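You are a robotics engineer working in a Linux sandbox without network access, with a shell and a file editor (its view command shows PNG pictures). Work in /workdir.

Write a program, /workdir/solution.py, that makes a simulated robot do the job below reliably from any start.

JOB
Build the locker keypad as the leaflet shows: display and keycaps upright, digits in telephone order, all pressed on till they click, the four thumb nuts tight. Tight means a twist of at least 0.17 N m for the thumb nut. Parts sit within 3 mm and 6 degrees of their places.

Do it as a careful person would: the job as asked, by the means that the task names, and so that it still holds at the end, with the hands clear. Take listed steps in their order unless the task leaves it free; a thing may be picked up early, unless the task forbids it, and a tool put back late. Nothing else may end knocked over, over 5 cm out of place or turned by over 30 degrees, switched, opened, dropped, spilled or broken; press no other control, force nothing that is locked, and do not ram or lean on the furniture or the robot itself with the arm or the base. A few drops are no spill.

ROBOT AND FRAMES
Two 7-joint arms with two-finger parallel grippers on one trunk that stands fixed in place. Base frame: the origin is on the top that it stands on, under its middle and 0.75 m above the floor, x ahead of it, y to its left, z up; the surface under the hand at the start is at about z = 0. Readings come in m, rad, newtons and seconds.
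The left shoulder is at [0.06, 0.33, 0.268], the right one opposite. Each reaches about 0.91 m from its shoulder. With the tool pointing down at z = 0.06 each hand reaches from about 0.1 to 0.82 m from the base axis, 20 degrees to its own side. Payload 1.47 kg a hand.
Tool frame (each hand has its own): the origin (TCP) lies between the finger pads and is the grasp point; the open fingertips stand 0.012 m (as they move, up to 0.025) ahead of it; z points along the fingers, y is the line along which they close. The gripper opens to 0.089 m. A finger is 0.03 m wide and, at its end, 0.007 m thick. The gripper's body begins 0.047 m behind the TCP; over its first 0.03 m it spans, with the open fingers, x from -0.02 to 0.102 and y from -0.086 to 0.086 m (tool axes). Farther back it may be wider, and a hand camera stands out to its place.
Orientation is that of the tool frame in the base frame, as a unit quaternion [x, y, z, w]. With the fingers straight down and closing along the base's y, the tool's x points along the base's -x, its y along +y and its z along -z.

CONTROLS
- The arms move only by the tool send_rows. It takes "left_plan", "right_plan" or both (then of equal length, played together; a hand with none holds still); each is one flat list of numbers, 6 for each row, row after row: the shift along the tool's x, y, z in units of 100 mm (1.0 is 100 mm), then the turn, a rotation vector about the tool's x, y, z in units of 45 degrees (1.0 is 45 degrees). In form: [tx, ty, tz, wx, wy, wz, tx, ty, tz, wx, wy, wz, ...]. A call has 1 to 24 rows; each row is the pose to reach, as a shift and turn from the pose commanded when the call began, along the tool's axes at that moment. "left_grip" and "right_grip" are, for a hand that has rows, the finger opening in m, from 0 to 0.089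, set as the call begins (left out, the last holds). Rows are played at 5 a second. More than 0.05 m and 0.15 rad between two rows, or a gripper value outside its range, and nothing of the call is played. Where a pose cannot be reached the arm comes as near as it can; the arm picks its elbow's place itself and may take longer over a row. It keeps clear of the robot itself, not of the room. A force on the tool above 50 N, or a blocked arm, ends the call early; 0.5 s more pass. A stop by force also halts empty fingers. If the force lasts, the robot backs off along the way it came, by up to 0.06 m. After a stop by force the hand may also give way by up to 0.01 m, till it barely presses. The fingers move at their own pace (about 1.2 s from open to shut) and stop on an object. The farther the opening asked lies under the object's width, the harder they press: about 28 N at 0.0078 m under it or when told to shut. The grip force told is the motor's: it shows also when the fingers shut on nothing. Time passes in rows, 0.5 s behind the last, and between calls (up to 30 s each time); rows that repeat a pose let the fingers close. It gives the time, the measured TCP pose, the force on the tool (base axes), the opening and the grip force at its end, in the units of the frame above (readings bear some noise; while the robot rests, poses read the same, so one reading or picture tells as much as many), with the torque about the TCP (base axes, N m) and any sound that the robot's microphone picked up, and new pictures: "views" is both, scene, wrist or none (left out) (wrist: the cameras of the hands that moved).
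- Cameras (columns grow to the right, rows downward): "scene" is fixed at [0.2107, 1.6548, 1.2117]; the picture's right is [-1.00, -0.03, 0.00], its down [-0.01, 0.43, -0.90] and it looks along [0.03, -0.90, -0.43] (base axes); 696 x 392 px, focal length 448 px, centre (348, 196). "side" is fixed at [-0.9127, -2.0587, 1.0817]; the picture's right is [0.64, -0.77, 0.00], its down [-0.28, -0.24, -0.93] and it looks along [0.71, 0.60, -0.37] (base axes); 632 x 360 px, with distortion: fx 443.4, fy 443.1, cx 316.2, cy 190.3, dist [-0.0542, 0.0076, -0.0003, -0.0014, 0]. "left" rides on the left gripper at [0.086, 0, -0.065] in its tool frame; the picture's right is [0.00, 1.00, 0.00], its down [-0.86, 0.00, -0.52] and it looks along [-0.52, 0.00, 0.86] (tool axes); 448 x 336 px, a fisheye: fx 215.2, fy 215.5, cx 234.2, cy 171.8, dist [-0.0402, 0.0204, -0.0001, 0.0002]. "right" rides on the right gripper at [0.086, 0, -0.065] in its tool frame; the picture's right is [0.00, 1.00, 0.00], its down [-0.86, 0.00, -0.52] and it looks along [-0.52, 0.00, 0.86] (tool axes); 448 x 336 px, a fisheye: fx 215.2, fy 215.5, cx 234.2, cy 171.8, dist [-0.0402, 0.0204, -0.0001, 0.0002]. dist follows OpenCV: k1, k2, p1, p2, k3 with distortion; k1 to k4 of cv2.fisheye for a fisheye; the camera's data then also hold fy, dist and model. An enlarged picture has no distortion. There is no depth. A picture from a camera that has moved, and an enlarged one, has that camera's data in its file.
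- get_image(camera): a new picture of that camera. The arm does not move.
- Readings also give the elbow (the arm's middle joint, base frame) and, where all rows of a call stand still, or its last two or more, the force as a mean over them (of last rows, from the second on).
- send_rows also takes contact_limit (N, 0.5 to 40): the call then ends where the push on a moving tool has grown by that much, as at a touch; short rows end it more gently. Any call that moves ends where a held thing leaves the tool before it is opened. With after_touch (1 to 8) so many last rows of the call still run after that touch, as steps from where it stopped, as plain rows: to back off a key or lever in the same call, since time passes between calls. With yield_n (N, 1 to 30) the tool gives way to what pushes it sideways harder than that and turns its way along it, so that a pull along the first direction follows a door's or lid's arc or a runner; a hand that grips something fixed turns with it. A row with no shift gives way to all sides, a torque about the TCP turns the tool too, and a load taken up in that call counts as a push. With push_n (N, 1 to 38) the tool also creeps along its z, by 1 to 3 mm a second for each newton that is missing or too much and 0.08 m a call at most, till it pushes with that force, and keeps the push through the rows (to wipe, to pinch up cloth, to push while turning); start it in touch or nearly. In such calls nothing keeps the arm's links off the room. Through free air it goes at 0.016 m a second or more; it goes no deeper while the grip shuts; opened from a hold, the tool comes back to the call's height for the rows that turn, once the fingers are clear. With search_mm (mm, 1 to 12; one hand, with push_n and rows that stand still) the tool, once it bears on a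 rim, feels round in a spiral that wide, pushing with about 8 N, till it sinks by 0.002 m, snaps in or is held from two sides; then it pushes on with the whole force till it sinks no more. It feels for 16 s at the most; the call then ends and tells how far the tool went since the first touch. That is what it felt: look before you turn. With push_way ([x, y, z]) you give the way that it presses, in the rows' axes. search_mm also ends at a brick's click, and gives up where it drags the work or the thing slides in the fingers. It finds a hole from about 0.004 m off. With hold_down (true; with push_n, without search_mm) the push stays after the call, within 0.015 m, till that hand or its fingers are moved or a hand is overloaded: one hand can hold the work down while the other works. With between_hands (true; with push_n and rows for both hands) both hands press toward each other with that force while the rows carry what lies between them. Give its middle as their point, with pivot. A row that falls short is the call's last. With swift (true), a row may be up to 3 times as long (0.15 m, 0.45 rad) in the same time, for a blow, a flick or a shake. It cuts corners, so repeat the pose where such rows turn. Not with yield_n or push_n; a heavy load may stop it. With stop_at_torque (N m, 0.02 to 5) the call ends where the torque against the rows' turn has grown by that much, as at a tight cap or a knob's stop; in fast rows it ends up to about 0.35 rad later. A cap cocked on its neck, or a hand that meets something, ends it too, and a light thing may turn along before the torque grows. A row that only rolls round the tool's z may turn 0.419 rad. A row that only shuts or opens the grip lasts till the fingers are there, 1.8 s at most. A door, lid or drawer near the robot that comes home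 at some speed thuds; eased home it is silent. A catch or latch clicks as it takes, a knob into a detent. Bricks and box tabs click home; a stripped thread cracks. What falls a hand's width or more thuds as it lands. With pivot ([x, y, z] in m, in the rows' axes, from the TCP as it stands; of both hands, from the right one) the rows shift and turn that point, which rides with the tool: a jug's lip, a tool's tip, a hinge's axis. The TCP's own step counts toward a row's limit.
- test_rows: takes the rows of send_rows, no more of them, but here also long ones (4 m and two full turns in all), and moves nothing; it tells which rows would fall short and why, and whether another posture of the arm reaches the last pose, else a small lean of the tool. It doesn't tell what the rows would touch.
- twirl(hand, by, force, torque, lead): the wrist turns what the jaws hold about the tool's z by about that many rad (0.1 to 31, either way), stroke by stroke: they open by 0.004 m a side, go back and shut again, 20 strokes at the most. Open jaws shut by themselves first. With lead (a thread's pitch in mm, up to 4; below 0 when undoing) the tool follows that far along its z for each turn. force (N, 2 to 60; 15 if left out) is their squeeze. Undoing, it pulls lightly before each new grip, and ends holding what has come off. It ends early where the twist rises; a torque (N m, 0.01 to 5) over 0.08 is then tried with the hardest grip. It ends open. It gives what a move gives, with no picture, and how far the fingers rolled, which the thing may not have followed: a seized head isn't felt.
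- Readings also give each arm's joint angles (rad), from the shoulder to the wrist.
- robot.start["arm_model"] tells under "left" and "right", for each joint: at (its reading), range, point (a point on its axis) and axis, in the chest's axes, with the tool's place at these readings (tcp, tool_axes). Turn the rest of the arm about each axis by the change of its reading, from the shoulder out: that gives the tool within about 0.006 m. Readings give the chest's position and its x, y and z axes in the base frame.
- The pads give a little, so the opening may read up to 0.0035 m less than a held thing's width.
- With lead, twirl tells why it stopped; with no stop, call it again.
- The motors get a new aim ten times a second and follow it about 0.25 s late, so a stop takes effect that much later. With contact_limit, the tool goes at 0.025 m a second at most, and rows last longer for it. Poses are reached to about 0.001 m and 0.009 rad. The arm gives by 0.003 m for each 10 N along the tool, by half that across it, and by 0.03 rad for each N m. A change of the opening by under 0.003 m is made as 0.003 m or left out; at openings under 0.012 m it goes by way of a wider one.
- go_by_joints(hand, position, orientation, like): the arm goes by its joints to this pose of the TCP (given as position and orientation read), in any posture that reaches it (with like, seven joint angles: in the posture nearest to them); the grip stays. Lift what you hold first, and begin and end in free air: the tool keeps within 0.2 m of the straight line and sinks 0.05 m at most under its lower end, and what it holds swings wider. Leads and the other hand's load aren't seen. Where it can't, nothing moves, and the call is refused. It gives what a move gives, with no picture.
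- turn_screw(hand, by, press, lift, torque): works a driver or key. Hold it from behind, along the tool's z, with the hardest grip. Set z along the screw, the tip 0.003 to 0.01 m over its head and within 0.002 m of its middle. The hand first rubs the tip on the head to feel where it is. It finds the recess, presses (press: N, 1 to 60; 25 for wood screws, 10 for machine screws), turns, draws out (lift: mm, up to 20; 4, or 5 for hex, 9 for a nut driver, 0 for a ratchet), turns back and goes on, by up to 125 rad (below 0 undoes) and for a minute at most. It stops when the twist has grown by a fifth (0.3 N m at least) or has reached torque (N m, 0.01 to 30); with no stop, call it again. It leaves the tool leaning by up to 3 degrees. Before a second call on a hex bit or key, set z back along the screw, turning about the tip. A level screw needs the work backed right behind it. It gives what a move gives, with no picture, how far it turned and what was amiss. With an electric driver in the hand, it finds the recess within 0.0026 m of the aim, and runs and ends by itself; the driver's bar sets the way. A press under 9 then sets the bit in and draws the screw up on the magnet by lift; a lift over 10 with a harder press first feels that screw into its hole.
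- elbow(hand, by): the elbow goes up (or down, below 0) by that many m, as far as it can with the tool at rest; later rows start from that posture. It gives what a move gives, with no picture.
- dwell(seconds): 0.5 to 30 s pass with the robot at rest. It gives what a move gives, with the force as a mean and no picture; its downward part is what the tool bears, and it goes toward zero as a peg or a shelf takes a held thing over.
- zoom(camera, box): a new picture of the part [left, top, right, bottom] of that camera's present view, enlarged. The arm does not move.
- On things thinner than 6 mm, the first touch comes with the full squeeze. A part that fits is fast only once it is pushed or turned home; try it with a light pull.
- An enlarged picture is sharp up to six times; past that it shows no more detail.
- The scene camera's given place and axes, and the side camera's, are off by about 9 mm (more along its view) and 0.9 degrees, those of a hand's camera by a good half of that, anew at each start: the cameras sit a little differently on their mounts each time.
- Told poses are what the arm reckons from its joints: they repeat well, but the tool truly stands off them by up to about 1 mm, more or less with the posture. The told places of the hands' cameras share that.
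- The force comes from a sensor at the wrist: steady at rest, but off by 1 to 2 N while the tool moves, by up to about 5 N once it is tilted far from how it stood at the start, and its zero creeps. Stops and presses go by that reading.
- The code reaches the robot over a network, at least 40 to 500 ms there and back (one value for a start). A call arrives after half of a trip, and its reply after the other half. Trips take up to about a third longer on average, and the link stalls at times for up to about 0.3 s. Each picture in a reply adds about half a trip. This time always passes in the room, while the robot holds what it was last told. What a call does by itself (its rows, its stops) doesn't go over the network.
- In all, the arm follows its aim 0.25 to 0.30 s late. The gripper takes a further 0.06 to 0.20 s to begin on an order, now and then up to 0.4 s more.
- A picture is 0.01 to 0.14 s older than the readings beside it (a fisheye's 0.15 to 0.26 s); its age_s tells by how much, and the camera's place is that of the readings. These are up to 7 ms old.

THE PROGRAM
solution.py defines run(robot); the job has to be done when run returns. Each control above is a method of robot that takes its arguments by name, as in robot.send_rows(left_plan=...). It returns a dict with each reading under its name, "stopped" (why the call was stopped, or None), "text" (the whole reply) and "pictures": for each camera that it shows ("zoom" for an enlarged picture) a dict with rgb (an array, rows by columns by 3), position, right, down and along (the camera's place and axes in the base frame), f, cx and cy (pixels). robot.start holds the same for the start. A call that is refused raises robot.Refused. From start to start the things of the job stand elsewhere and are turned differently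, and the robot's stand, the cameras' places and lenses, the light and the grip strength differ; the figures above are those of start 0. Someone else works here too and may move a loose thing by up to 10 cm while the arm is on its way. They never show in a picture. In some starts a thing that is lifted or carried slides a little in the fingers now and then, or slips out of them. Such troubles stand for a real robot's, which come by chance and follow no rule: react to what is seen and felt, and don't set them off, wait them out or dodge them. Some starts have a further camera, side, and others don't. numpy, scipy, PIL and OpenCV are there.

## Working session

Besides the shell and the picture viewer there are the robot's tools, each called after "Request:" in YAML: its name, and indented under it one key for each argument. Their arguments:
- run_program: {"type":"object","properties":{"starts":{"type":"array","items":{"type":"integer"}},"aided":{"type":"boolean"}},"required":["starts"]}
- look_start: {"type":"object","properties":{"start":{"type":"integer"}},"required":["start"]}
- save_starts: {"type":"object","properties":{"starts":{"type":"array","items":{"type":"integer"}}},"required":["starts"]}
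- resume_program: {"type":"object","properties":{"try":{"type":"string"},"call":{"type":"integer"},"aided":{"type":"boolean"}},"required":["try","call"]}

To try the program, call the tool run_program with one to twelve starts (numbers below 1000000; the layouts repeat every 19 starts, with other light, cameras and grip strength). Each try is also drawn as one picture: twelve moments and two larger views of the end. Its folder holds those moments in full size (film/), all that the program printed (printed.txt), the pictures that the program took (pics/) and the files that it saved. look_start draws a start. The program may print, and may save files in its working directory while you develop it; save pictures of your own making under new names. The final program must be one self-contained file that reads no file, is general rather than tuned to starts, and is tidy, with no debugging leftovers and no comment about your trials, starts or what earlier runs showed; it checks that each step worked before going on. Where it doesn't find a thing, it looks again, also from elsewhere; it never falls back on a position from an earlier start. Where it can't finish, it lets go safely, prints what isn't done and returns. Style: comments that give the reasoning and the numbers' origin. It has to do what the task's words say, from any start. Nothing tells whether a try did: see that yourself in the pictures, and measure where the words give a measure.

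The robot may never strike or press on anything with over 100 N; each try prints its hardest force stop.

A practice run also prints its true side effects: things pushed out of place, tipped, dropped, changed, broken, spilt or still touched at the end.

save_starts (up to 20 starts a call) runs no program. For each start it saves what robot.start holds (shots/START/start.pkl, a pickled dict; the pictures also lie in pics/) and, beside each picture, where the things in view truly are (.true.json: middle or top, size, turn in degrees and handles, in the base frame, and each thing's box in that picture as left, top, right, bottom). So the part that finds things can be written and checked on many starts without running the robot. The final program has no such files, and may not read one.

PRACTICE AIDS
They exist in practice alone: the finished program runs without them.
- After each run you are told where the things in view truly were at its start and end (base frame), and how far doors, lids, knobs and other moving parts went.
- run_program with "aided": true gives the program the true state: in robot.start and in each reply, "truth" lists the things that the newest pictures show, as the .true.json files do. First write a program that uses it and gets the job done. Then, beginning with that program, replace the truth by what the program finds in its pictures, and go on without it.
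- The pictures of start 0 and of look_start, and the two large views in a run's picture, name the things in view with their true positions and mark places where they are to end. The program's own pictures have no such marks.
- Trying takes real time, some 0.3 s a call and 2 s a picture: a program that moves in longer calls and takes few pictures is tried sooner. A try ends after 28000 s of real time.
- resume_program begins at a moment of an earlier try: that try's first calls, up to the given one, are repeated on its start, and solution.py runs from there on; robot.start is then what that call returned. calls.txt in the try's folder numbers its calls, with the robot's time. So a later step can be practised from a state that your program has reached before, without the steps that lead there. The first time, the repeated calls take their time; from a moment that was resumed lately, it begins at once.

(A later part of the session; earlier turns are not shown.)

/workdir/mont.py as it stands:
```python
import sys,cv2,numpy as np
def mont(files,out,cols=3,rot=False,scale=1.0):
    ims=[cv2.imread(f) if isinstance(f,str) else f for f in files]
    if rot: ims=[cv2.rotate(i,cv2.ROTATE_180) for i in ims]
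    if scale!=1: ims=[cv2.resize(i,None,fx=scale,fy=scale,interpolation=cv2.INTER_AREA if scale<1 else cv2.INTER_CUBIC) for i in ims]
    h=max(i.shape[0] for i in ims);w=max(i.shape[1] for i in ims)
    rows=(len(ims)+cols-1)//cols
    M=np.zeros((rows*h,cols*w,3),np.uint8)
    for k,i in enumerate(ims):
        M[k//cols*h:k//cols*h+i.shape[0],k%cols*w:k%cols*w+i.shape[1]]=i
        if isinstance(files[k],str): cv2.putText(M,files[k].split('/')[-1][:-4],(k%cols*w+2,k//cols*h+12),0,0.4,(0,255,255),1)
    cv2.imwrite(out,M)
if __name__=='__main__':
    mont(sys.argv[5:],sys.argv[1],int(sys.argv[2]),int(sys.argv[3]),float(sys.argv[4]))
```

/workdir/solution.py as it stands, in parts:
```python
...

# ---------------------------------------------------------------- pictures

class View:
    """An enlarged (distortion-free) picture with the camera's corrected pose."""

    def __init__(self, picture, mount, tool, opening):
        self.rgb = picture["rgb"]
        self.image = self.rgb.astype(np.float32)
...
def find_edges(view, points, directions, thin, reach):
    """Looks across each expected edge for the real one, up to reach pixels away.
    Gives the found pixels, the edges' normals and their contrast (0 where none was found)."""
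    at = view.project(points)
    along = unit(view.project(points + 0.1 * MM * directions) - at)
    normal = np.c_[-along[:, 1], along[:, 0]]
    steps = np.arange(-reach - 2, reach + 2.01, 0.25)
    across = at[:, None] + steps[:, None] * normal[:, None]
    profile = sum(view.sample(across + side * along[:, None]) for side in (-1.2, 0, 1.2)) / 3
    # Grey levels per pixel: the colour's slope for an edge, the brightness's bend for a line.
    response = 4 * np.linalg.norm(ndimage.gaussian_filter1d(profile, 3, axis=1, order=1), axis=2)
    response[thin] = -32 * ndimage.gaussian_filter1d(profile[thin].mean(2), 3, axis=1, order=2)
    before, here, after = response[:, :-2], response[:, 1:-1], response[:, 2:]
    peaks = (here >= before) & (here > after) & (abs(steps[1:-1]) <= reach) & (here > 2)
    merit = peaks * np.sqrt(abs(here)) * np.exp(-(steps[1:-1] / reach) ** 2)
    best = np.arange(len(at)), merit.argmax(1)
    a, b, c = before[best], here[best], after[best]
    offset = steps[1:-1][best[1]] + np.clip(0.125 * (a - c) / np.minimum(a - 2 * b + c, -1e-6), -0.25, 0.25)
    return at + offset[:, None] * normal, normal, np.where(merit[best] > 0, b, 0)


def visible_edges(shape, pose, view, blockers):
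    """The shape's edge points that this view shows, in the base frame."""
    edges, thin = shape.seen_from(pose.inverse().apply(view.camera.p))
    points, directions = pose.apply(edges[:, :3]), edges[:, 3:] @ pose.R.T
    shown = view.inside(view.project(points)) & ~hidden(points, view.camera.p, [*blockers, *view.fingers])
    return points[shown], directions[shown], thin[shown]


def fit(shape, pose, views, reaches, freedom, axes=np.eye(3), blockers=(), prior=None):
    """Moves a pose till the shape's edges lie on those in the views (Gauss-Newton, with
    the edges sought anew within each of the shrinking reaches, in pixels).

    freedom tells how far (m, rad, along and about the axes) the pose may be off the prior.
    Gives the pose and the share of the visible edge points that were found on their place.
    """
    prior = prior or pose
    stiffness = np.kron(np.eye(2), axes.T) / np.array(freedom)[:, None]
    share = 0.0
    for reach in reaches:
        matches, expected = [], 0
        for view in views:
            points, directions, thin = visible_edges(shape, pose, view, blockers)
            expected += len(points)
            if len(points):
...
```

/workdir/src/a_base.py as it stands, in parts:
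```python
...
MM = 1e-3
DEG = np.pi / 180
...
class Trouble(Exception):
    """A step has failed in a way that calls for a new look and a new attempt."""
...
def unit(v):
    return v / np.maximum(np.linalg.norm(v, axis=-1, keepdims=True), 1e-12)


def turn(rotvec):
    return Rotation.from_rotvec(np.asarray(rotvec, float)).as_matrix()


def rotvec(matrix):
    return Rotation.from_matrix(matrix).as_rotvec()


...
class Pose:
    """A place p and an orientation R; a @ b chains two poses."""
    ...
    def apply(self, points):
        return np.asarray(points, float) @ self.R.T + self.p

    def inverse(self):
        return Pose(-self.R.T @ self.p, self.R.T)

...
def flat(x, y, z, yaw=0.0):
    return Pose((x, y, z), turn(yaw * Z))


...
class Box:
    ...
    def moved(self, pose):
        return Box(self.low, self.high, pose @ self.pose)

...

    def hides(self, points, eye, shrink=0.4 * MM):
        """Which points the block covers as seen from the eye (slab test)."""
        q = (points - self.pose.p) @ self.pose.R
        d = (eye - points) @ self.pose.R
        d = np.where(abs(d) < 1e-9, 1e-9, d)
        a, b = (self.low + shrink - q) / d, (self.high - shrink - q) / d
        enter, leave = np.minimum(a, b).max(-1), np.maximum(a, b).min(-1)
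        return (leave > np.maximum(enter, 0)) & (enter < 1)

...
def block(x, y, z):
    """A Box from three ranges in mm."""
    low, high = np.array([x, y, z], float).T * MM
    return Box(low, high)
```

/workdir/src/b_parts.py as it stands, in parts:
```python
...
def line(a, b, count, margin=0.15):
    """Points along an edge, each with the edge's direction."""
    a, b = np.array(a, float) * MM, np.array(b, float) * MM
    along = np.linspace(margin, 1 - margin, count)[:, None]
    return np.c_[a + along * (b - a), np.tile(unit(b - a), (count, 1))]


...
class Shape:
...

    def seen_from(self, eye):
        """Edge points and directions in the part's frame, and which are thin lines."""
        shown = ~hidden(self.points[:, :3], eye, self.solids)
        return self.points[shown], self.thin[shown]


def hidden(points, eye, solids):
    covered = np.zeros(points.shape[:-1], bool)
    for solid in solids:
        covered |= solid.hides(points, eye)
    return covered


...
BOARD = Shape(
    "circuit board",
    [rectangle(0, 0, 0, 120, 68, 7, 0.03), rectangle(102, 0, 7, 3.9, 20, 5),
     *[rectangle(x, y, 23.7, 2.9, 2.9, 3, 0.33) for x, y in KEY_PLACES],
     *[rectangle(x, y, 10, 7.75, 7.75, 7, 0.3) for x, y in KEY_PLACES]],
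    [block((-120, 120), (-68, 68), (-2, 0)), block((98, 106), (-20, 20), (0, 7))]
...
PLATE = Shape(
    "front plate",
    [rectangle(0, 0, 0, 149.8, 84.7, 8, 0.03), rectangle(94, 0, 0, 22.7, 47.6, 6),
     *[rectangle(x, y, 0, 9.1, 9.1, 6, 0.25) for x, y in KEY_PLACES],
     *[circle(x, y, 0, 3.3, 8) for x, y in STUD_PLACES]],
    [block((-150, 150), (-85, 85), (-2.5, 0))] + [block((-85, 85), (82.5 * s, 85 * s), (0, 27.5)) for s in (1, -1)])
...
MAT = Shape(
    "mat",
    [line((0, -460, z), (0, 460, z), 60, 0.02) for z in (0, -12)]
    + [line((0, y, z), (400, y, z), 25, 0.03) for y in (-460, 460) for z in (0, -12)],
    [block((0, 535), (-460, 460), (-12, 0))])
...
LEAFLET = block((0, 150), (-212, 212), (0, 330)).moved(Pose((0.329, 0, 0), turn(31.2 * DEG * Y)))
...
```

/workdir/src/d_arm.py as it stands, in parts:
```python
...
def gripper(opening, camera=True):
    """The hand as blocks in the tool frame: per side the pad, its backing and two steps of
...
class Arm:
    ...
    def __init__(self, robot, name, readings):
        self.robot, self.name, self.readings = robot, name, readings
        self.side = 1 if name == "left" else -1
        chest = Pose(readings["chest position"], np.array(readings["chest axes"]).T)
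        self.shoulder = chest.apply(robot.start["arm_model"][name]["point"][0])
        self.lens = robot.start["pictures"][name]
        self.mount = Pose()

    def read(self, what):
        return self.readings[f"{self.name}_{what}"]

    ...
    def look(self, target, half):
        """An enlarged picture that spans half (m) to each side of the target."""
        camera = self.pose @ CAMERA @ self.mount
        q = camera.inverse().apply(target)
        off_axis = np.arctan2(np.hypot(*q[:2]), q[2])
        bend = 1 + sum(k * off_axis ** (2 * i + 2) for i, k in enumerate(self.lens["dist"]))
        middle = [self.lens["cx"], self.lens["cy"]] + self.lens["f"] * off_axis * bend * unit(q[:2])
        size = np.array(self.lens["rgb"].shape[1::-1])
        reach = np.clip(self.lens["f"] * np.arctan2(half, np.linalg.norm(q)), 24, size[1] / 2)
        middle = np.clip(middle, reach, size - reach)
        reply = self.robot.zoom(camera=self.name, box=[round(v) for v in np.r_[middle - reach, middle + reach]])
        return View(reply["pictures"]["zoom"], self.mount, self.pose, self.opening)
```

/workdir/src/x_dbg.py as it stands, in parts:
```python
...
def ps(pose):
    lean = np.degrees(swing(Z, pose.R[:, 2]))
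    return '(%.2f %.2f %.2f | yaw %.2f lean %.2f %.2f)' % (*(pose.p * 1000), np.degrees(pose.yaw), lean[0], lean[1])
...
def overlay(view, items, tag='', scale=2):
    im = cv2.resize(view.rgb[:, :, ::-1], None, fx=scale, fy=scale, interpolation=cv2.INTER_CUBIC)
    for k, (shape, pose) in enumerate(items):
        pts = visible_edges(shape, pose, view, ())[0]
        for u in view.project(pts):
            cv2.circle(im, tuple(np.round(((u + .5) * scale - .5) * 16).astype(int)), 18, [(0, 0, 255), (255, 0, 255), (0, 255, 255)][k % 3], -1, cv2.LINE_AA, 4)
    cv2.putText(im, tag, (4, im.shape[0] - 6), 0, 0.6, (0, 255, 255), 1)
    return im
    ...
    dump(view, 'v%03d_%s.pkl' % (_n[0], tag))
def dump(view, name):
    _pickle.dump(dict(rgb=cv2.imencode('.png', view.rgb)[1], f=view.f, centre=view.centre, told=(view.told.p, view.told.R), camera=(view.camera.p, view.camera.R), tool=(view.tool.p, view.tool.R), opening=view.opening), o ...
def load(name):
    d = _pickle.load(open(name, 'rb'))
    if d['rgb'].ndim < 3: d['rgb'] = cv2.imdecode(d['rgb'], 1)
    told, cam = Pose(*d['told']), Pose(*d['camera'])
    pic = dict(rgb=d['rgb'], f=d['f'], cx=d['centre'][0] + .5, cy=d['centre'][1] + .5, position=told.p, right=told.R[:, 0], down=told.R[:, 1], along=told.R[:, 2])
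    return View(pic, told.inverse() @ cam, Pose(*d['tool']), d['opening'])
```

View /workdir/v/m.png

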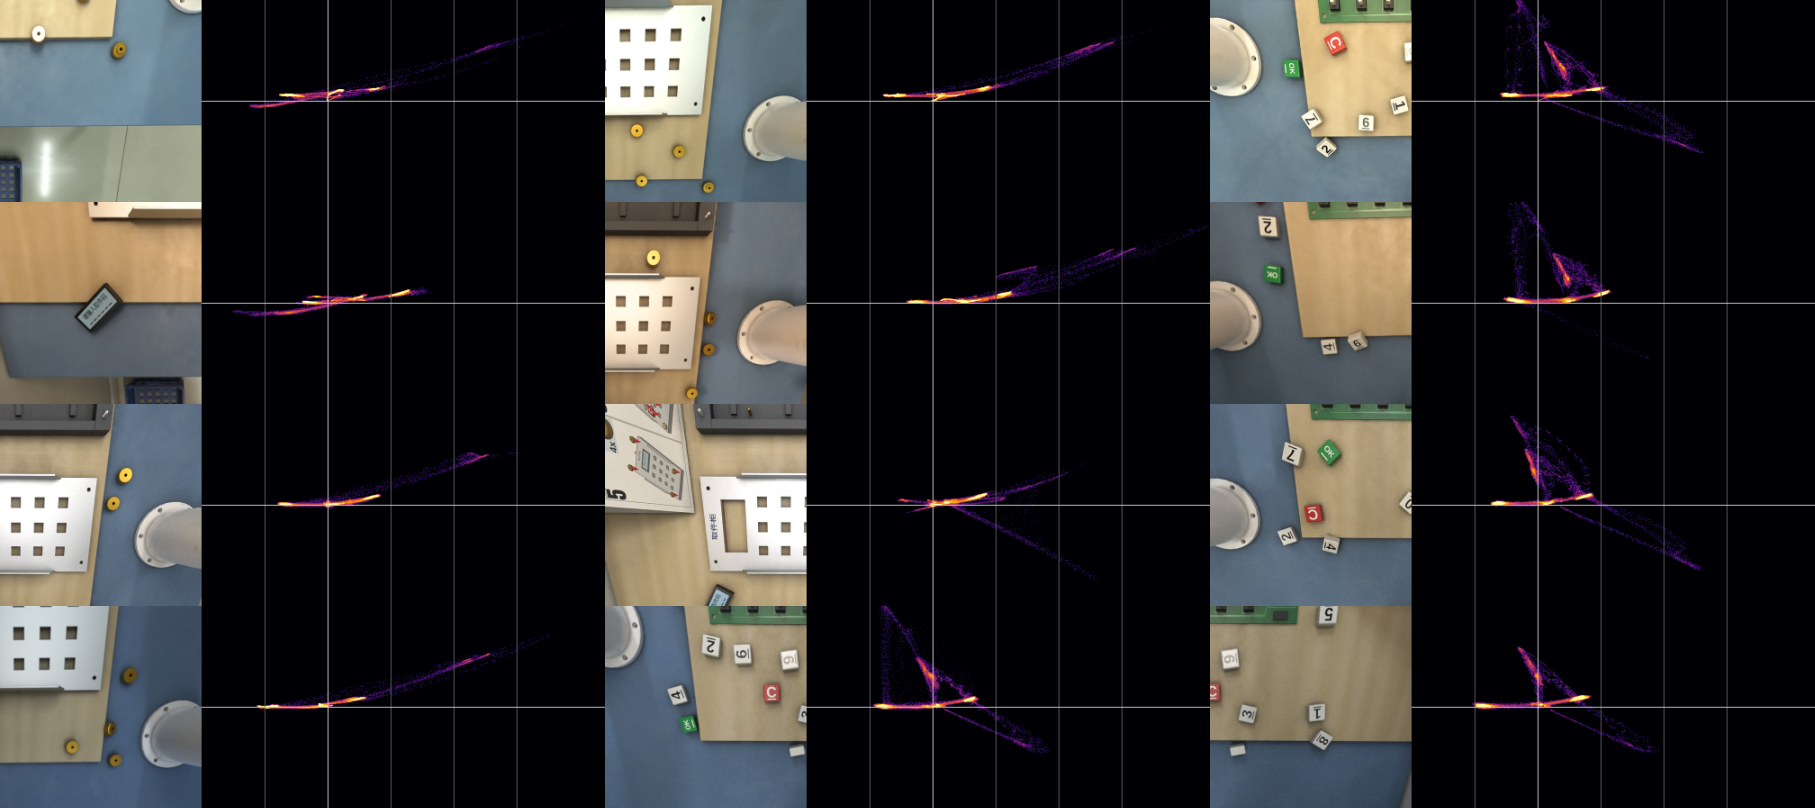

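```bash
cd /workdir; cat > src/c_vision.py <<'E'


# ---------------------------------------------------------------- pictures

class View:
    """An enlarged (distortion-free) picture from a hand's camera."""

    def __init__(self, picture, arm):
        self.image = picture["rgb"].astype(np.float32)
        self.f = picture["f"]
        self.centre = np.array([picture["cx"], picture["cy"]]) - 0.5  # told from the pixels' corner
        axes = np.c_[picture["right"], picture["down"], picture["along"]]
        self.told = Pose(picture["position"], Rotation.from_matrix(axes).as_matrix())
        self.arm = arm
        self.fingers = [solid.moved(arm.pose) for solid in gripper(arm.opening, camera=False)]

    @property
    def camera(self):
        return self.told @ self.arm.mount

    def project(self, points):
        camera = self.camera
        q = (points - camera.p) @ camera.R
        return self.centre + self.f * q[..., :2] / np.maximum(q[..., 2:], 1e-3)

    def inside(self, pixels, margin=3):
        return (pixels.min(-1) > margin) & (pixels.max(-1) < len(self.image) - 1 - margin)

    def sample(self, pixels, image=None):
        pixels = pixels.astype(np.float32)
        return cv2.remap(self.image if image is None else image, pixels[..., 0], pixels[..., 1],
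                         cv2.INTER_CUBIC, borderMode=cv2.BORDER_REPLICATE)

    @functools.cached_property
    def tints(self):
        """Per pixel its warmth (red over blue), greenness and brightness, all as logarithms,
        so that exposure and colour cast only add a constant."""
        r, g, b = cv2.split(np.log(cv2.GaussianBlur(self.image, (0, 0), 1.0) + 6))
        return cv2.merge([r - b, g - (r + b) / 2, (r + g + b) / 3])

    @functools.cached_property
    def edge_distances(self):
        """For eight directions of an edge, every pixel's distance from the nearest such edge."""
        tints = cv2.GaussianBlur(self.tints, (0, 0), 0.8) * np.float32([1.5, 1.5, 1])
        dx, dy = (cv2.Sobel(tints, cv2.CV_32F, *order) / 8 for order in ((1, 0), (0, 1)))
        xx, yy, xy = (dx * dx).sum(2), (dy * dy).sum(2), (dx * dy).sum(2)
        normal = 0.5 * np.arctan2(2 * xy, xx - yy)
        strength = 1000 * np.sqrt(xx + yy)
        edges = cv2.Canny(*[(strength * f(normal)).astype(np.int16) for f in (np.cos, np.sin)], 9, 18, L2gradient=True)
        layers = [(edges == 0) | (abs(np.cos(normal - k * np.pi / 8)) > np.sin(19 * DEG)) for k in range(8)]
        return np.array([cv2.distanceTransform(layer.astype(np.uint8), cv2.DIST_L2, 3) for layer in layers], np.float16)


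def agreement(shape, places, turns, views, slack, blockers=(), most=64):
    """For many poses at once: the share of the shape's edges that has a like edge in the
    views within about slack (m)."""
    found, expected = 0, 0
    for view in views:
        camera = view.camera
        eyes = np.einsum("nji,nj->ni", turns, camera.p - places)
        points, directions, weights = shape.edges_from(eyes, most)
        onto = (turns.transpose(0, 2, 1) @ camera.R).astype(np.float32)
        q = points @ onto + ((places - camera.p) @ camera.R).astype(np.float32)[:, None]
        d = directions @ onto
        depth = np.maximum(q[..., 2], 0.01)
        u, v = q[..., 0] / depth, q[..., 1] / depth
        layer = np.round(np.arctan2(d[..., 1] - v * d[..., 2], d[..., 0] - u * d[..., 2]) * 8 / np.pi).astype(int) % 8
        column, row = (np.round(view.f * w + c).astype(int) for w, c in zip((u, v), view.centre))
        last = len(view.image) - 1
        weights = weights * ((np.minimum(row, column) >= 0) & (np.maximum(row, column) <= last))
        distance = view.edge_distances[layer, row.clip(0, last), column.clip(0, last)] / (1 + slack * view.f / depth)
        found = found + (weights * np.exp(-distance ** 2)).sum(1)
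        expected = expected + weights.sum(1)
    return found / (expected + 4)


def search(shape, guesses, views, spread, rounds=6, axes=np.eye(3), keep=4):
    """Finds the best poses near the guesses by random steps, at first spread (m, rad, along and
    about the axes) wide. Each round drops the worse part and halves steps and slack."""
    random = np.random.default_rng(0)
    places, turns = np.array([g.p for g in guesses]), np.array([g.R for g in guesses])
    for level in range(rounds):
        shrink = 0.62 ** level
        steps = random.normal(size=(len(places), max(2, int(1500 * 0.8 ** level) // len(places)), 6)) * spread * shrink
        steps[:, 0] = 0
        count = steps.shape[1]
        places = (places[:, None] + steps[..., :3] @ axes.T).reshape(-1, 3)
        turns = turn(steps[..., 3:].reshape(-1, 3) @ axes.T) @ turns.repeat(count, 0)
        merit = agreement(shape, places, turns, views, max(spread[:3]) * shrink * 0.7)
        order = np.argsort(-merit)[:max(keep, int(150 * 0.55 ** level))]
        places, turns = places[order], turns[order]
    return [Pose(p, R) for p, R in zip(places[:keep], turns[:keep])]


def find_edges(view, points, directions, thin, reach):
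    """Looks across each expected edge for the real one, up to reach pixels away.
    Gives the found pixels, the edges' normals and their contrast (0 where none was found)."""
    at = view.project(points)
    along = unit(view.project(points + 0.1 * MM * directions) - at)
    normal = np.c_[-along[:, 1], along[:, 0]]
    steps = np.arange(-reach - 2, reach + 2.01, 0.25)
    across = at[:, None] + steps[:, None] * normal[:, None]
    profile = sum(view.sample(across + side * along[:, None]) for side in (-1.2, 0, 1.2)) / 3
    # Grey levels per pixel: the colour's slope for an edge, the brightness's bend for a line.
    response = 4 * np.linalg.norm(ndimage.gaussian_filter1d(profile, 3, axis=1, order=1), axis=2)
    response[thin] = -32 * ndimage.gaussian_filter1d(profile[thin].mean(2), 3, axis=1, order=2)
    before, here, after = response[:, :-2], response[:, 1:-1], response[:, 2:]
    peaks = (here >= before) & (here > after) & (abs(steps[1:-1]) <= reach) & (here > 2)
    merit = peaks * np.sqrt(abs(here)) * np.exp(-(steps[1:-1] / reach) ** 2)
    best = np.arange(len(at)), merit.argmax(1)
    a, b, c = before[best], here[best], after[best]
    offset = steps[1:-1][best[1]] + np.clip(0.125 * (a - c) / np.minimum(a - 2 * b + c, -1e-6), -0.25, 0.25)
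    return at + offset[:, None] * normal, normal, np.where(merit[best] > 0, b, 0)


def visible_edges(shape, pose, view, blockers):
    """The shape's edge points that this view shows, in the base frame."""
    edges, thin = shape.seen_from(pose.inverse().apply(view.camera.p))
    points, directions = pose.apply(edges[:, :3]), edges[:, 3:] @ pose.R.T
    shown = view.inside(view.project(points)) & ~hidden(points, view.camera.p, [*blockers, *view.fingers])
    return points[shown], directions[shown], thin[shown]


def fit(shape, pose, views, reaches, freedom, axes=np.eye(3), blockers=(), prior=None, calibrate=None):
    """Moves a pose till the shape's edges lie on those in the views (Gauss-Newton, with
    the edges sought anew within each of the shrinking reaches, in pixels).

    freedom tells how far (m, rad, along and about the axes) the pose may be off the prior.
    With an arm to calibrate, its camera's mount is corrected too.
    Gives the pose and the share of the visible edge points that were found on their place.
    """
    prior = prior or pose
    stiffness = np.kron(np.eye(4), axes.T) / np.array([*freedom, *[8 * MM] * 3, *[0.6 * DEG] * 3])[:, None]
    unknowns = 12 if calibrate else 6
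    share = 0.0
    for reach in reaches:
        matches, expected = [], 0
        for view in views:
            points, directions, thin = visible_edges(shape, pose, view, blockers)
            expected += len(points)
            if len(points):
                pixels, normals, contrast = find_edges(view, points, directions, thin, reach)
                ok = contrast > 0
                matches.append((view, pose.inverse().apply(points[ok]), pixels[ok], normals[ok], contrast[ok]))
        if sum(len(match[1]) for match in matches) < 8:
            return pose, 0.0
        for _ in range(4):
            mount = views[0].arm.mount
            rows = [stiffness]
            errors = [stiffness @ np.r_[pose.p - prior.p, rotvec(pose.R @ prior.R.T), mount.p, rotvec(mount.R)]]
            on_place = 0
            for view, local, pixels, normals, contrast in matches:
                points, camera = pose.apply(local), view.camera
                q = (points - camera.p) @ camera.R
                error = ((view.project(points) - pixels) * normals).sum(1)
                own = np.c_[normals, -(normals * q[:, :2]).sum(1) / q[:, 2]] * view.f / q[:, 2:]
                slope = own @ camera.R.T
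                # Cauchy weights; faint edges count less, and neighbours share their errors.
                weight = 0.5 * np.sqrt(np.minimum(contrast / 10, 1) / (1 + (error / (0.3 * reach)) ** 2))
                rows.append(np.c_[slope, np.cross(points - pose.p, slope), -own, -np.cross(q, own)] * weight[:, None])
                errors.append(error * weight)
                on_place += (abs(error) < 0.6 + 0.25 * MM * view.f / q[:, 2]).sum()
            step = np.linalg.lstsq(np.vstack(rows)[:, :unknowns], -np.concatenate(errors), rcond=None)[0]
            pose = Pose(pose.p + step[:3], turn(step[3:6]) @ pose.R)
            if calibrate:
                calibrate.mount = mount @ Pose(step[6:9], turn(step[9:]))
        share = on_place / max(expected, 20)
    return pose, share
E
python3 - <<'E'
s=open('/workdir/src/b_parts.py').read()
s=s.replace('''        return self.points[shown], self.thin[shown]

''','''        return self.points[shown], self.thin[shown]

    def edges_from(self, eyes, most):
        """Up to so many edge points, their directions and weights, for eyes that are near one another."""
        edges = self.seen_from(eyes.mean(0))[0].astype(np.float32)
        edges = edges[::len(edges) // most + 1]
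        return edges[:, :3], edges[:, 3:], 1.0

''')
s=s.replace('''def hidden(points, eye, solids):
    covered = np.zeros(points.shape[:-1], bool)
    for solid in solids:
        covered |= solid.hides(points, eye)''','''def hidden(points, eye, solids, shrink=0.4 * MM):
    covered = np.zeros(points.shape[:-1], bool)
    for solid in solids:
        covered |= solid.hides(points, eye, shrink)''')
open('/workdir/src/b_parts.py','w').write(s)
s=open('/workdir/src/a_base.py').read()
s=s.replace('def hides(self, points, eye, shrink=0.4 * MM):','def hides(self, points, eye, shrink):')
open('/workdir/src/a_base.py','w').write(s)
s=open('/workdir/src/d_arm.py').read()
s=s.replace('View(reply["pictures"]["zoom"], self.mount, self.pose, self.opening)','View(reply["pictures"]["zoom"], self)')
open('/workdir/src/d_arm.py','w').write(s)
s=open('/workdir/src/x_dbg.py').read()
a=s.index('def dump(')
s=s[:a]+'''def dump(view, name):
    a = view.arm
    _pickle.dump(dict(rgb=cv2.imencode('.png', view.image.astype(np.uint8))[1], f=view.f, centre=view.centre, told=(view.told.p, view.told.R), camera=(view.camera.p, view.camera.R), tool=(view.fingers[0].pose.p, view.fingers[0].pose.R), opening=view.fingers[1].low[1] * 2), open(name, 'wb'))
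class FakeArm:
    def __init__(self): self.mount = None
def load(name, arm=None):
    d = _pickle.load(open(name, 'rb'))
    if d['rgb'].ndim < 3: d['rgb'] = cv2.imdecode(d['rgb'], 1)
    told, cam = Pose(*d['told']), Pose(*d['camera'])
    pic = dict(rgb=d['rgb'], f=d['f'], cx=d['centre'][0] + .5, cy=d['centre'][1] + .5, position=told.p, right=told.R[:, 0], down=told.R[:, 1], along=told.R[:, 2])
    arm = arm or FakeArm()
    if arm.mount is None: arm.mount = told.inverse() @ cam
    arm.pose, arm.opening = Pose(*d['tool']), d['opening']
    v = View(pic, arm); v.rgb = d['rgb']; v.tool = arm.pose; v.name = name.split('/')[-1]
    return v
'''
s=s.replace("cv2.resize(view.rgb[:, :, ::-1], None","cv2.resize(view.image.astype(np.uint8)[:, :, ::-1], None")
open('/workdir/src/x_dbg.py','w').write(s)
E
cat > src/d_map.py <<'E'


# ---------------------------------------------------------------- the table from above

CELL = 2 * MM


def grid(x, y):
    """Points CELL apart over two ranges, 2 mm above the origin's plane (about the parts' middles)."""
    return np.stack(np.meshgrid(np.arange(*x, CELL), np.arange(*y, CELL), 2 * MM, indexing="ij"), -1)[:, :, 0]


def find_mat(views):
    """The mat's pose from its near and left edges, where warm wood gives way to the blue table.
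    It lies square to the robot and is 12 mm thick."""
    points = grid((0.1, 0.6), (0.1, 0.85)) + 10 * MM * Z
    falls = []
    for axis, way in ((0, -1), (1, 1)):
        total, count = 0, 0
        for view in views:
            inner, outer = (view.project(points + s * way * 6 * MM * np.eye(3)[axis]) for s in (-1, 1))
            seen = view.inside(inner) & view.inside(outer)
            fall = view.sample(inner, view.tints)[..., 0] - view.sample(outer, view.tints)[..., 0]
            total, count = total + (seen * np.clip(fall, -0.6, 0.6)).sum(1 - axis), count + seen.sum(1 - axis)
        falls.append(ndimage.gaussian_filter1d(total / (count + 30), 2))
    if falls[1].max() < 0.2:
        raise Trouble("the mat was not found")
    guess = flat(points[falls[0].argmax(), 0, 0], points[0, falls[1].argmax(), 1] - 0.46, 0.012)
    return fit(MAT, guess, views, (6, 4, 2), ON_A_SURFACE)[0]


class Map:
    """What the views show on the mat and the table that is neither mat nor table."""

    def __init__(self, views, mat, solids):
        self.points = mat.apply(grid((-0.12, 0.48), (-0.596, 0.596)))
        self.layers = []
        for view in views:
            eye, pixels = view.camera.p, view.project(self.points)
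            seen = view.inside(pixels)
            points = self.points[seen]
            on_mat = np.zeros_like(seen)
            on_mat[seen] = hidden(points + (points - eye) * 0.014 / (eye[2] - 0.014), eye, MAT.placed(mat), 0)
            seen[seen] = ~hidden(points, eye, [*solids, *view.fingers], -3 * MM)
            tints = view.sample(pixels, view.tints)
            # The mat is the warmest large thing in a picture and the table the coolest.
            plain = np.where(on_mat[..., None], self.backdrop(tints, seen & on_mat, 85),
                             self.backdrop(tints, seen & ~on_mat, 30))
            warm, green, bright = np.moveaxis(tints - plain, -1, 0)
            odd = seen & ((abs(warm) > 0.13) | (abs(green) > 0.1) | (bright < -0.9) | (bright > 0.4))
            dark = bright < np.where(on_mat, -1.0, -0.5)
            gold = (warm > np.where(on_mat, 0.5, 1.2)) & (green > 0.08)
            self.layers.append((seen, odd, gold & odd, dark & odd & ~gold))
        self.seen = sum(layer[0].astype(int) for layer in self.layers)
        self.odd = sum(layer[1].astype(np.float32) for layer in self.layers) / np.maximum(self.seen, 1)

    @staticmethod
    def backdrop(tints, region, percentile):
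        """The region's own tints, smoothed over some 50 mm, with whatever lies on it left out."""
        if not region.any():
            return tints
        plain = np.percentile(tints[region], [percentile, 50, 50], axis=0).diagonal()
        for allowed in (0.15, 0.11, 0.09):
            weight = (region & (abs(tints - plain)[..., :2].max(-1) < allowed)).astype(np.float32)[..., None]
            sums = cv2.blur(cv2.blur(np.dstack([tints * weight, weight]), (21, 21)), (21, 21))
            plain = (sums[..., :3] + 0.02 * plain) / (sums[..., 3:] + 0.02)
        return plain

    def rectangles(self, length, width, count=3):
        """The poses (up to a half turn) where a rectangle is best filled, with a free rim."""
        odd = cv2.resize(self.odd.astype(np.float32), None, fx=0.5, fy=0.5, interpolation=cv2.INTER_AREA)
        along, across = np.meshgrid(*[np.arange(-48, 49) * 2 * CELL] * 2, indexing="ij")
        yaws, merits = np.arange(0, 180, 3) * DEG, []
        for yaw in yaws:
            out = np.maximum(abs(along * np.cos(yaw) + across * np.sin(yaw)) - length / 2,
                             abs(across * np.cos(yaw) - along * np.sin(yaw)) - width / 2)
            inner, rim = (out < 0) & (out > -0.03), (out > 0) & (out < 0.016)
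            merits.append(cv2.filter2D(odd, -1, inner / inner.sum() - rim / rim.sum(), borderType=cv2.BORDER_CONSTANT))
        merits, places, poses = np.array(merits), self.points[::2, ::2][:len(odd), :odd.shape[1]], []
        for _ in range(count):
            k, row, column = np.unravel_index(merits.argmax(), merits.shape)
            poses.append(flat(*places[row, column], yaws[k]))
            merits[:, np.linalg.norm(places - poses[-1].p, axis=-1) < 0.1] = -1
        return poses

    def blobs(self):
        """Places of small things, the plainest first, each with the shape it most looks like."""
        found = []
        for seen, odd, gold, dark in self.layers:
            solid = ndimage.binary_fill_holes(ndimage.binary_closing(odd))
            solid = ndimage.binary_opening(solid, np.ones((4, 4))) & seen
            depth = ndimage.gaussian_filter(ndimage.distance_transform_edt(solid), 1.0) * CELL
            labels = ndimage.label(solid)[0]
            for row, column in np.argwhere((depth == ndimage.maximum_filter(depth, 11)) & (depth > 4.5 * MM)):
                whole = labels == labels[row, column]
                near = whole & (np.linalg.norm(self.points - self.points[row, column], axis=-1) < 0.018)
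                if gold[near].mean() > 0.2:
                    found.append((depth[row, column] + 0.01, self.points[near].mean(0), "nut"))
                elif whole.sum() * CELL ** 2 > 0.0016 and dark[whole].mean() > 0.22:
                    found.append((whole.sum() * CELL ** 2 * 10, self.points[whole].mean(0), "display"))
                elif depth[row, column] > 6.5 * MM:
                    found.append((depth[row, column], self.points[near].mean(0), "cap"))
        kept = []
        for _, place, kind in sorted(found, key=lambda blob: -blob[0]):
            if all(np.linalg.norm(place - p) > (0.05 if k == "display" else 0.022) for p, k in kept):
                kept.append((place, kind))
        return kept
E
python3 - <<'E'
s=open('/workdir/src/b_parts.py').read()
s=s.replace('''    def seen_from(self, eye):''','''    def placed(self, pose):
        return [solid.moved(pose) for solid in self.solids]

    def seen_from(self, eye):''',1)
open('/workdir/src/b_parts.py','w').write(s)
s=open('/workdir/src/c_vision.py').read()
s=s.replace('''# ---------------------------------------------------------------- pictures
''','''# ---------------------------------------------------------------- pictures

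# How far a pose may be off its guess (m and rad, along and about x, y, z).
ON_A_SURFACE = np.array([5 * MM, 5 * MM, 0.5 * MM, 0.002, 0.002, 0.05])
ANYHOW = np.array([5 * MM, 5 * MM, 5 * MM, 0.1, 0.1, 0.1])

''')
open('/workdir/src/c_vision.py','w').write(s)
E
cat > lib.py <<'E'
import glob,json,sys,time,os,pickle
exec(''.join(open(f).read() for f in sorted(glob.glob('/workdir/src/[a-w]_*.py')))+open('/workdir/src/x_dbg.py').read())
from mont import mont
RUNS=[d.split('/')[-1] for d in sorted(glob.glob('/workdir/runs/028_*'))]
def meta(run): return json.load(open(f'/workdir/runs/{run}/meta.json'))
class Run:
    def __init__(s,run):
        s.run=run; s.arms={n:FakeArm() for n in('left','right')}
        f=f'/workdir/runs/{run}/cal.pkl'
        s.cal=pickle.load(open(f,'rb')) if os.path.exists(f) else None
        for n,a in s.arms.items(): a.mount=Pose(*s.cal[n]) if s.cal else Pose()
    def load(s,f): return load(f if f[0]=='/' else f'/workdir/runs/{s.run}/'+f,s.arms['left' if '_left_' in f else 'right'])
    def views(s,pat): return [s.load(f) for f in sorted(glob.glob(f'/workdir/runs/{s.run}/v*_{pat}.pkl'))]
E
cat > t1.py <<'E'
from lib import *
COLS=[block((-10,130),(s*260,s*400),(0,300)) for s in(1,-1)]+[block((-20,130),(-70,70),(0,100))]
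ims=[]
for r in RUNS:
    D=Run(r); t0=time.process_time()
    for a in D.arms.values(): a.mount=Pose()
    L=D.views('left_survey'); R=D.views('right_survey')
    mat=find_mat(L[:4]); print(r,'mat',ps(mat))
    cal={}
    for name,vs,shape,z,size in(('left',L,PLATE,0.0225,(0.3,0.17)),('right',R,BOARD,0.014,(0.24,0.136))):
        M=Map(vs,mat,[LEAFLET.moved(mat)]+COLS)
        best=(0,None)
        for g in M.rectangles(*size):
            for flip in(0,np.pi):
                g2=flat(*g.p[:2],z,g.yaw+flip)
                seen=[v for v in vs if v.inside(v.project(g2.p),-100)]
                p=search(shape,[g2],seen,np.array([4*MM,4*MM,3*MM,0,0,0.025]),rounds=4,keep=1)[0]
                p,s=fit(shape,p,seen,(3,2,1.5),ON_A_SURFACE*[1,1,20,3,3,1])
                print('    ',ps(g2),ps(p),round(s,2))
                if s>best[0]: best=(s,p)
        ims.append((M.odd*255).astype(np.uint8)[...,None].repeat(3,2))
    print(time.process_time()-t0)
    if len(ims)>=6: break
mont(ims,'v/m.png',3)
E
python3 t1.py
```

```text
028_start19 mat (206.18 -27.48 11.79 | yaw 0.33 lean -0.08 0.03)
     (372.77 217.49 22.50 | yaw 0.00 lean 0.00 0.00) (371.67 217.12 15.72 | yaw 0.53 lean 0.08 -0.06) 0.93
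     (372.77 217.49 22.50 | yaw 180.00 lean 0.00 0.00) (363.63 216.96 15.35 | yaw -179.49 lean 0.02 0.02) 0.61
     (338.06 -6.71 22.50 | yaw 174.00 lean 0.00 0.00) (339.29 -7.13 31.30 | yaw 172.98 lean 0.02 -0.06) 0.37
     (338.06 -6.71 22.50 | yaw -6.00 lean 0.00 0.00) (339.43 -7.04 31.19 | yaw -7.05 lean 0.02 0.01) 0.38
     (410.48 -78.30 22.50 | yaw 84.00 lean 0.00 0.00) (411.16 -79.07 21.18 | yaw 82.60 lean -0.02 -0.02) 0.3
     (410.48 -78.30 22.50 | yaw -96.00 lean 0.00 0.00) (405.67 -77.44 16.61 | yaw -96.99 lean 0.02 0.03) 0.31
     (367.26 -214.55 14.00 | yaw 0.00 lean 0.00 0.00) (367.85 -210.92 9.60 | yaw 0.35 lean -0.02 -0.20) 0.93
     (367.26 -214.55 14.00 | yaw 180.00 lean 0.00 0.00) (359.78 -210.98 9.40 | yaw -179.68 lean -0.00 -0.07) 0.74
     (378.22 -34.48 14.00 | yaw 171.00 lean 0.00 0.00) (367.24 -28.29 24.89 | yaw 172.85 lean 0.00 0.01) 0.32
     (378.22 -34.48 14.00 | yaw -9.00 lean 0.00 0.00) (362.89 -31.22 17.04 | yaw -9.15 lean -0.01 -0.00) 0.27
     (422.78 -130.23 14.00 | yaw 87.00 lean 0.00 0.00) (410.02 -122.98 7.29 | yaw 86.58 lean 0.00 -0.00) 0.38
     (422.78 -130.23 14.00 | yaw -93.00 lean 0.00 0.00) (409.97 -126.23 16.67 | yaw -93.72 lean 0.02 0.01) 0.31
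7.05457734
028_start21 mat (212.77 75.50 12.00 | yaw -0.05 lean 0.01 -0.00)
     (376.97 319.37 22.50 | yaw 0.00 lean 0.00 0.00) (378.36 318.90 15.13 | yaw 0.30 lean -0.11 -0.20) 0.85
     (376.97 319.37 22.50 | yaw 180.00 lean 0.00 0.00) (370.25 319.06 16.10 | yaw -179.78 lean -0.06 0.02) 0.54
     (364.78 83.38 22.50 | yaw 0.00 lean 0.00 0.00) (371.04 83.97 29.90 | yaw 0.23 lean 0.02 -0.09) 0.33
     (364.78 83.38 22.50 | yaw 180.00 lean 0.00 0.00) (370.15 84.93 32.87 | yaw -179.91 lean -0.02 -0.02) 0.39
     (264.78 83.46 22.50 | yaw 0.00 lean 0.00 0.00) (257.83 95.63 22.63 | yaw 0.31 lean -0.01 -0.00) 0.23
     (264.78 83.46 22.50 | yaw 180.00 lean 0.00 0.00) (278.17 80.13 18.67 | yaw -178.94 lean 0.02 -0.02) 0.2
     (356.62 -108.62 14.00 | yaw 0.00 lean 0.00 0.00) (356.94 -108.99 21.00 | yaw 0.86 lean 0.02 0.03) 0.91
     (356.62 -108.62 14.00 | yaw 180.00 lean 0.00 0.00) (348.89 -109.18 20.68 | yaw -179.18 lean 0.07 0.07) 0.72
     (396.76 63.35 14.00 | yaw 0.00 lean 0.00 0.00) (404.30 67.62 24.44 | yaw 0.86 lean 0.00 -0.03) 0.31
     (396.76 63.35 14.00 | yaw 180.00 lean 0.00 0.00) (398.85 66.53 6.68 | yaw -179.17 lean -0.01 -0.01) 0.33
     (256.62 -112.54 14.00 | yaw 0.00 lean 0.00 0.00) (269.09 -110.14 22.20 | yaw 0.91 lean -0.01 0.02) 0.5
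     (256.62 -112.54 14.00 | yaw 180.00 lean 0.00 0.00) (260.96 -110.42 21.00 | yaw -179.20 lean 0.04 0.07) 0.62
6.751582275
028_start24 mat (195.38 74.28 11.99 | yaw 0.03 lean -0.02 0.00)
     (363.27 314.36 22.50 | yaw 0.00 lean 0.00 0.00) (365.91 314.00 24.99 | yaw 0.02 lean 0.11 0.10) 0.98
     (363.27 314.36 22.50 | yaw 180.00 lean 0.00 0.00) (357.95 314.00 24.43 | yaw -179.98 lean 0.05 0.00) 0.64
     (367.38 74.36 22.50 | yaw 0.00 lean 0.00 0.00) (359.41 77.43 34.81 | yaw 0.10 lean 0.11 0.10) 0.36
     (367.38 74.36 22.50 | yaw 180.00 lean 0.00 0.00) (380.75 76.33 31.64 | yaw -179.94 lean 0.11 0.11) 0.34
     (279.41 18.32 22.50 | yaw 90.00 lean 0.00 0.00) (279.64 20.96 21.30 | yaw 89.19 lean 0.02 -0.01) 0.26
     (279.41 18.32 22.50 | yaw -90.00 lean 0.00 0.00) (279.93 17.32 19.29 | yaw -90.01 lean 0.04 0.01) 0.32
     (355.46 -101.65 14.00 | yaw 0.00 lean 0.00 0.00) (357.15 -102.15 23.18 | yaw -0.12 lean 0.16 -0.14) 0.93
     (355.46 -101.65 14.00 | yaw 180.00 lean 0.00 0.00) (349.06 -102.12 22.85 | yaw 179.86 lean 0.13 -0.07) 0.72
     (399.38 70.37 14.00 | yaw 0.00 lean 0.00 0.00) (406.13 75.78 13.86 | yaw -0.08 lean -0.00 0.01) 0.25
     (399.38 70.37 14.00 | yaw 180.00 lean 0.00 0.00) (400.21 74.58 12.88 | yaw -179.19 lean 0.00 -0.01) 0.2
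     (255.46 -101.69 14.00 | yaw 0.00 lean 0.00 0.00) (268.96 -101.96 22.44 | yaw -0.02 lean 0.10 -0.01) 0.44
     (255.46 -101.69 14.00 | yaw 180.00 lean 0.00 0.00) (261.06 -101.94 22.72 | yaw 179.90 lean 0.13 -0.03) 0.59
6.995973745000002
```

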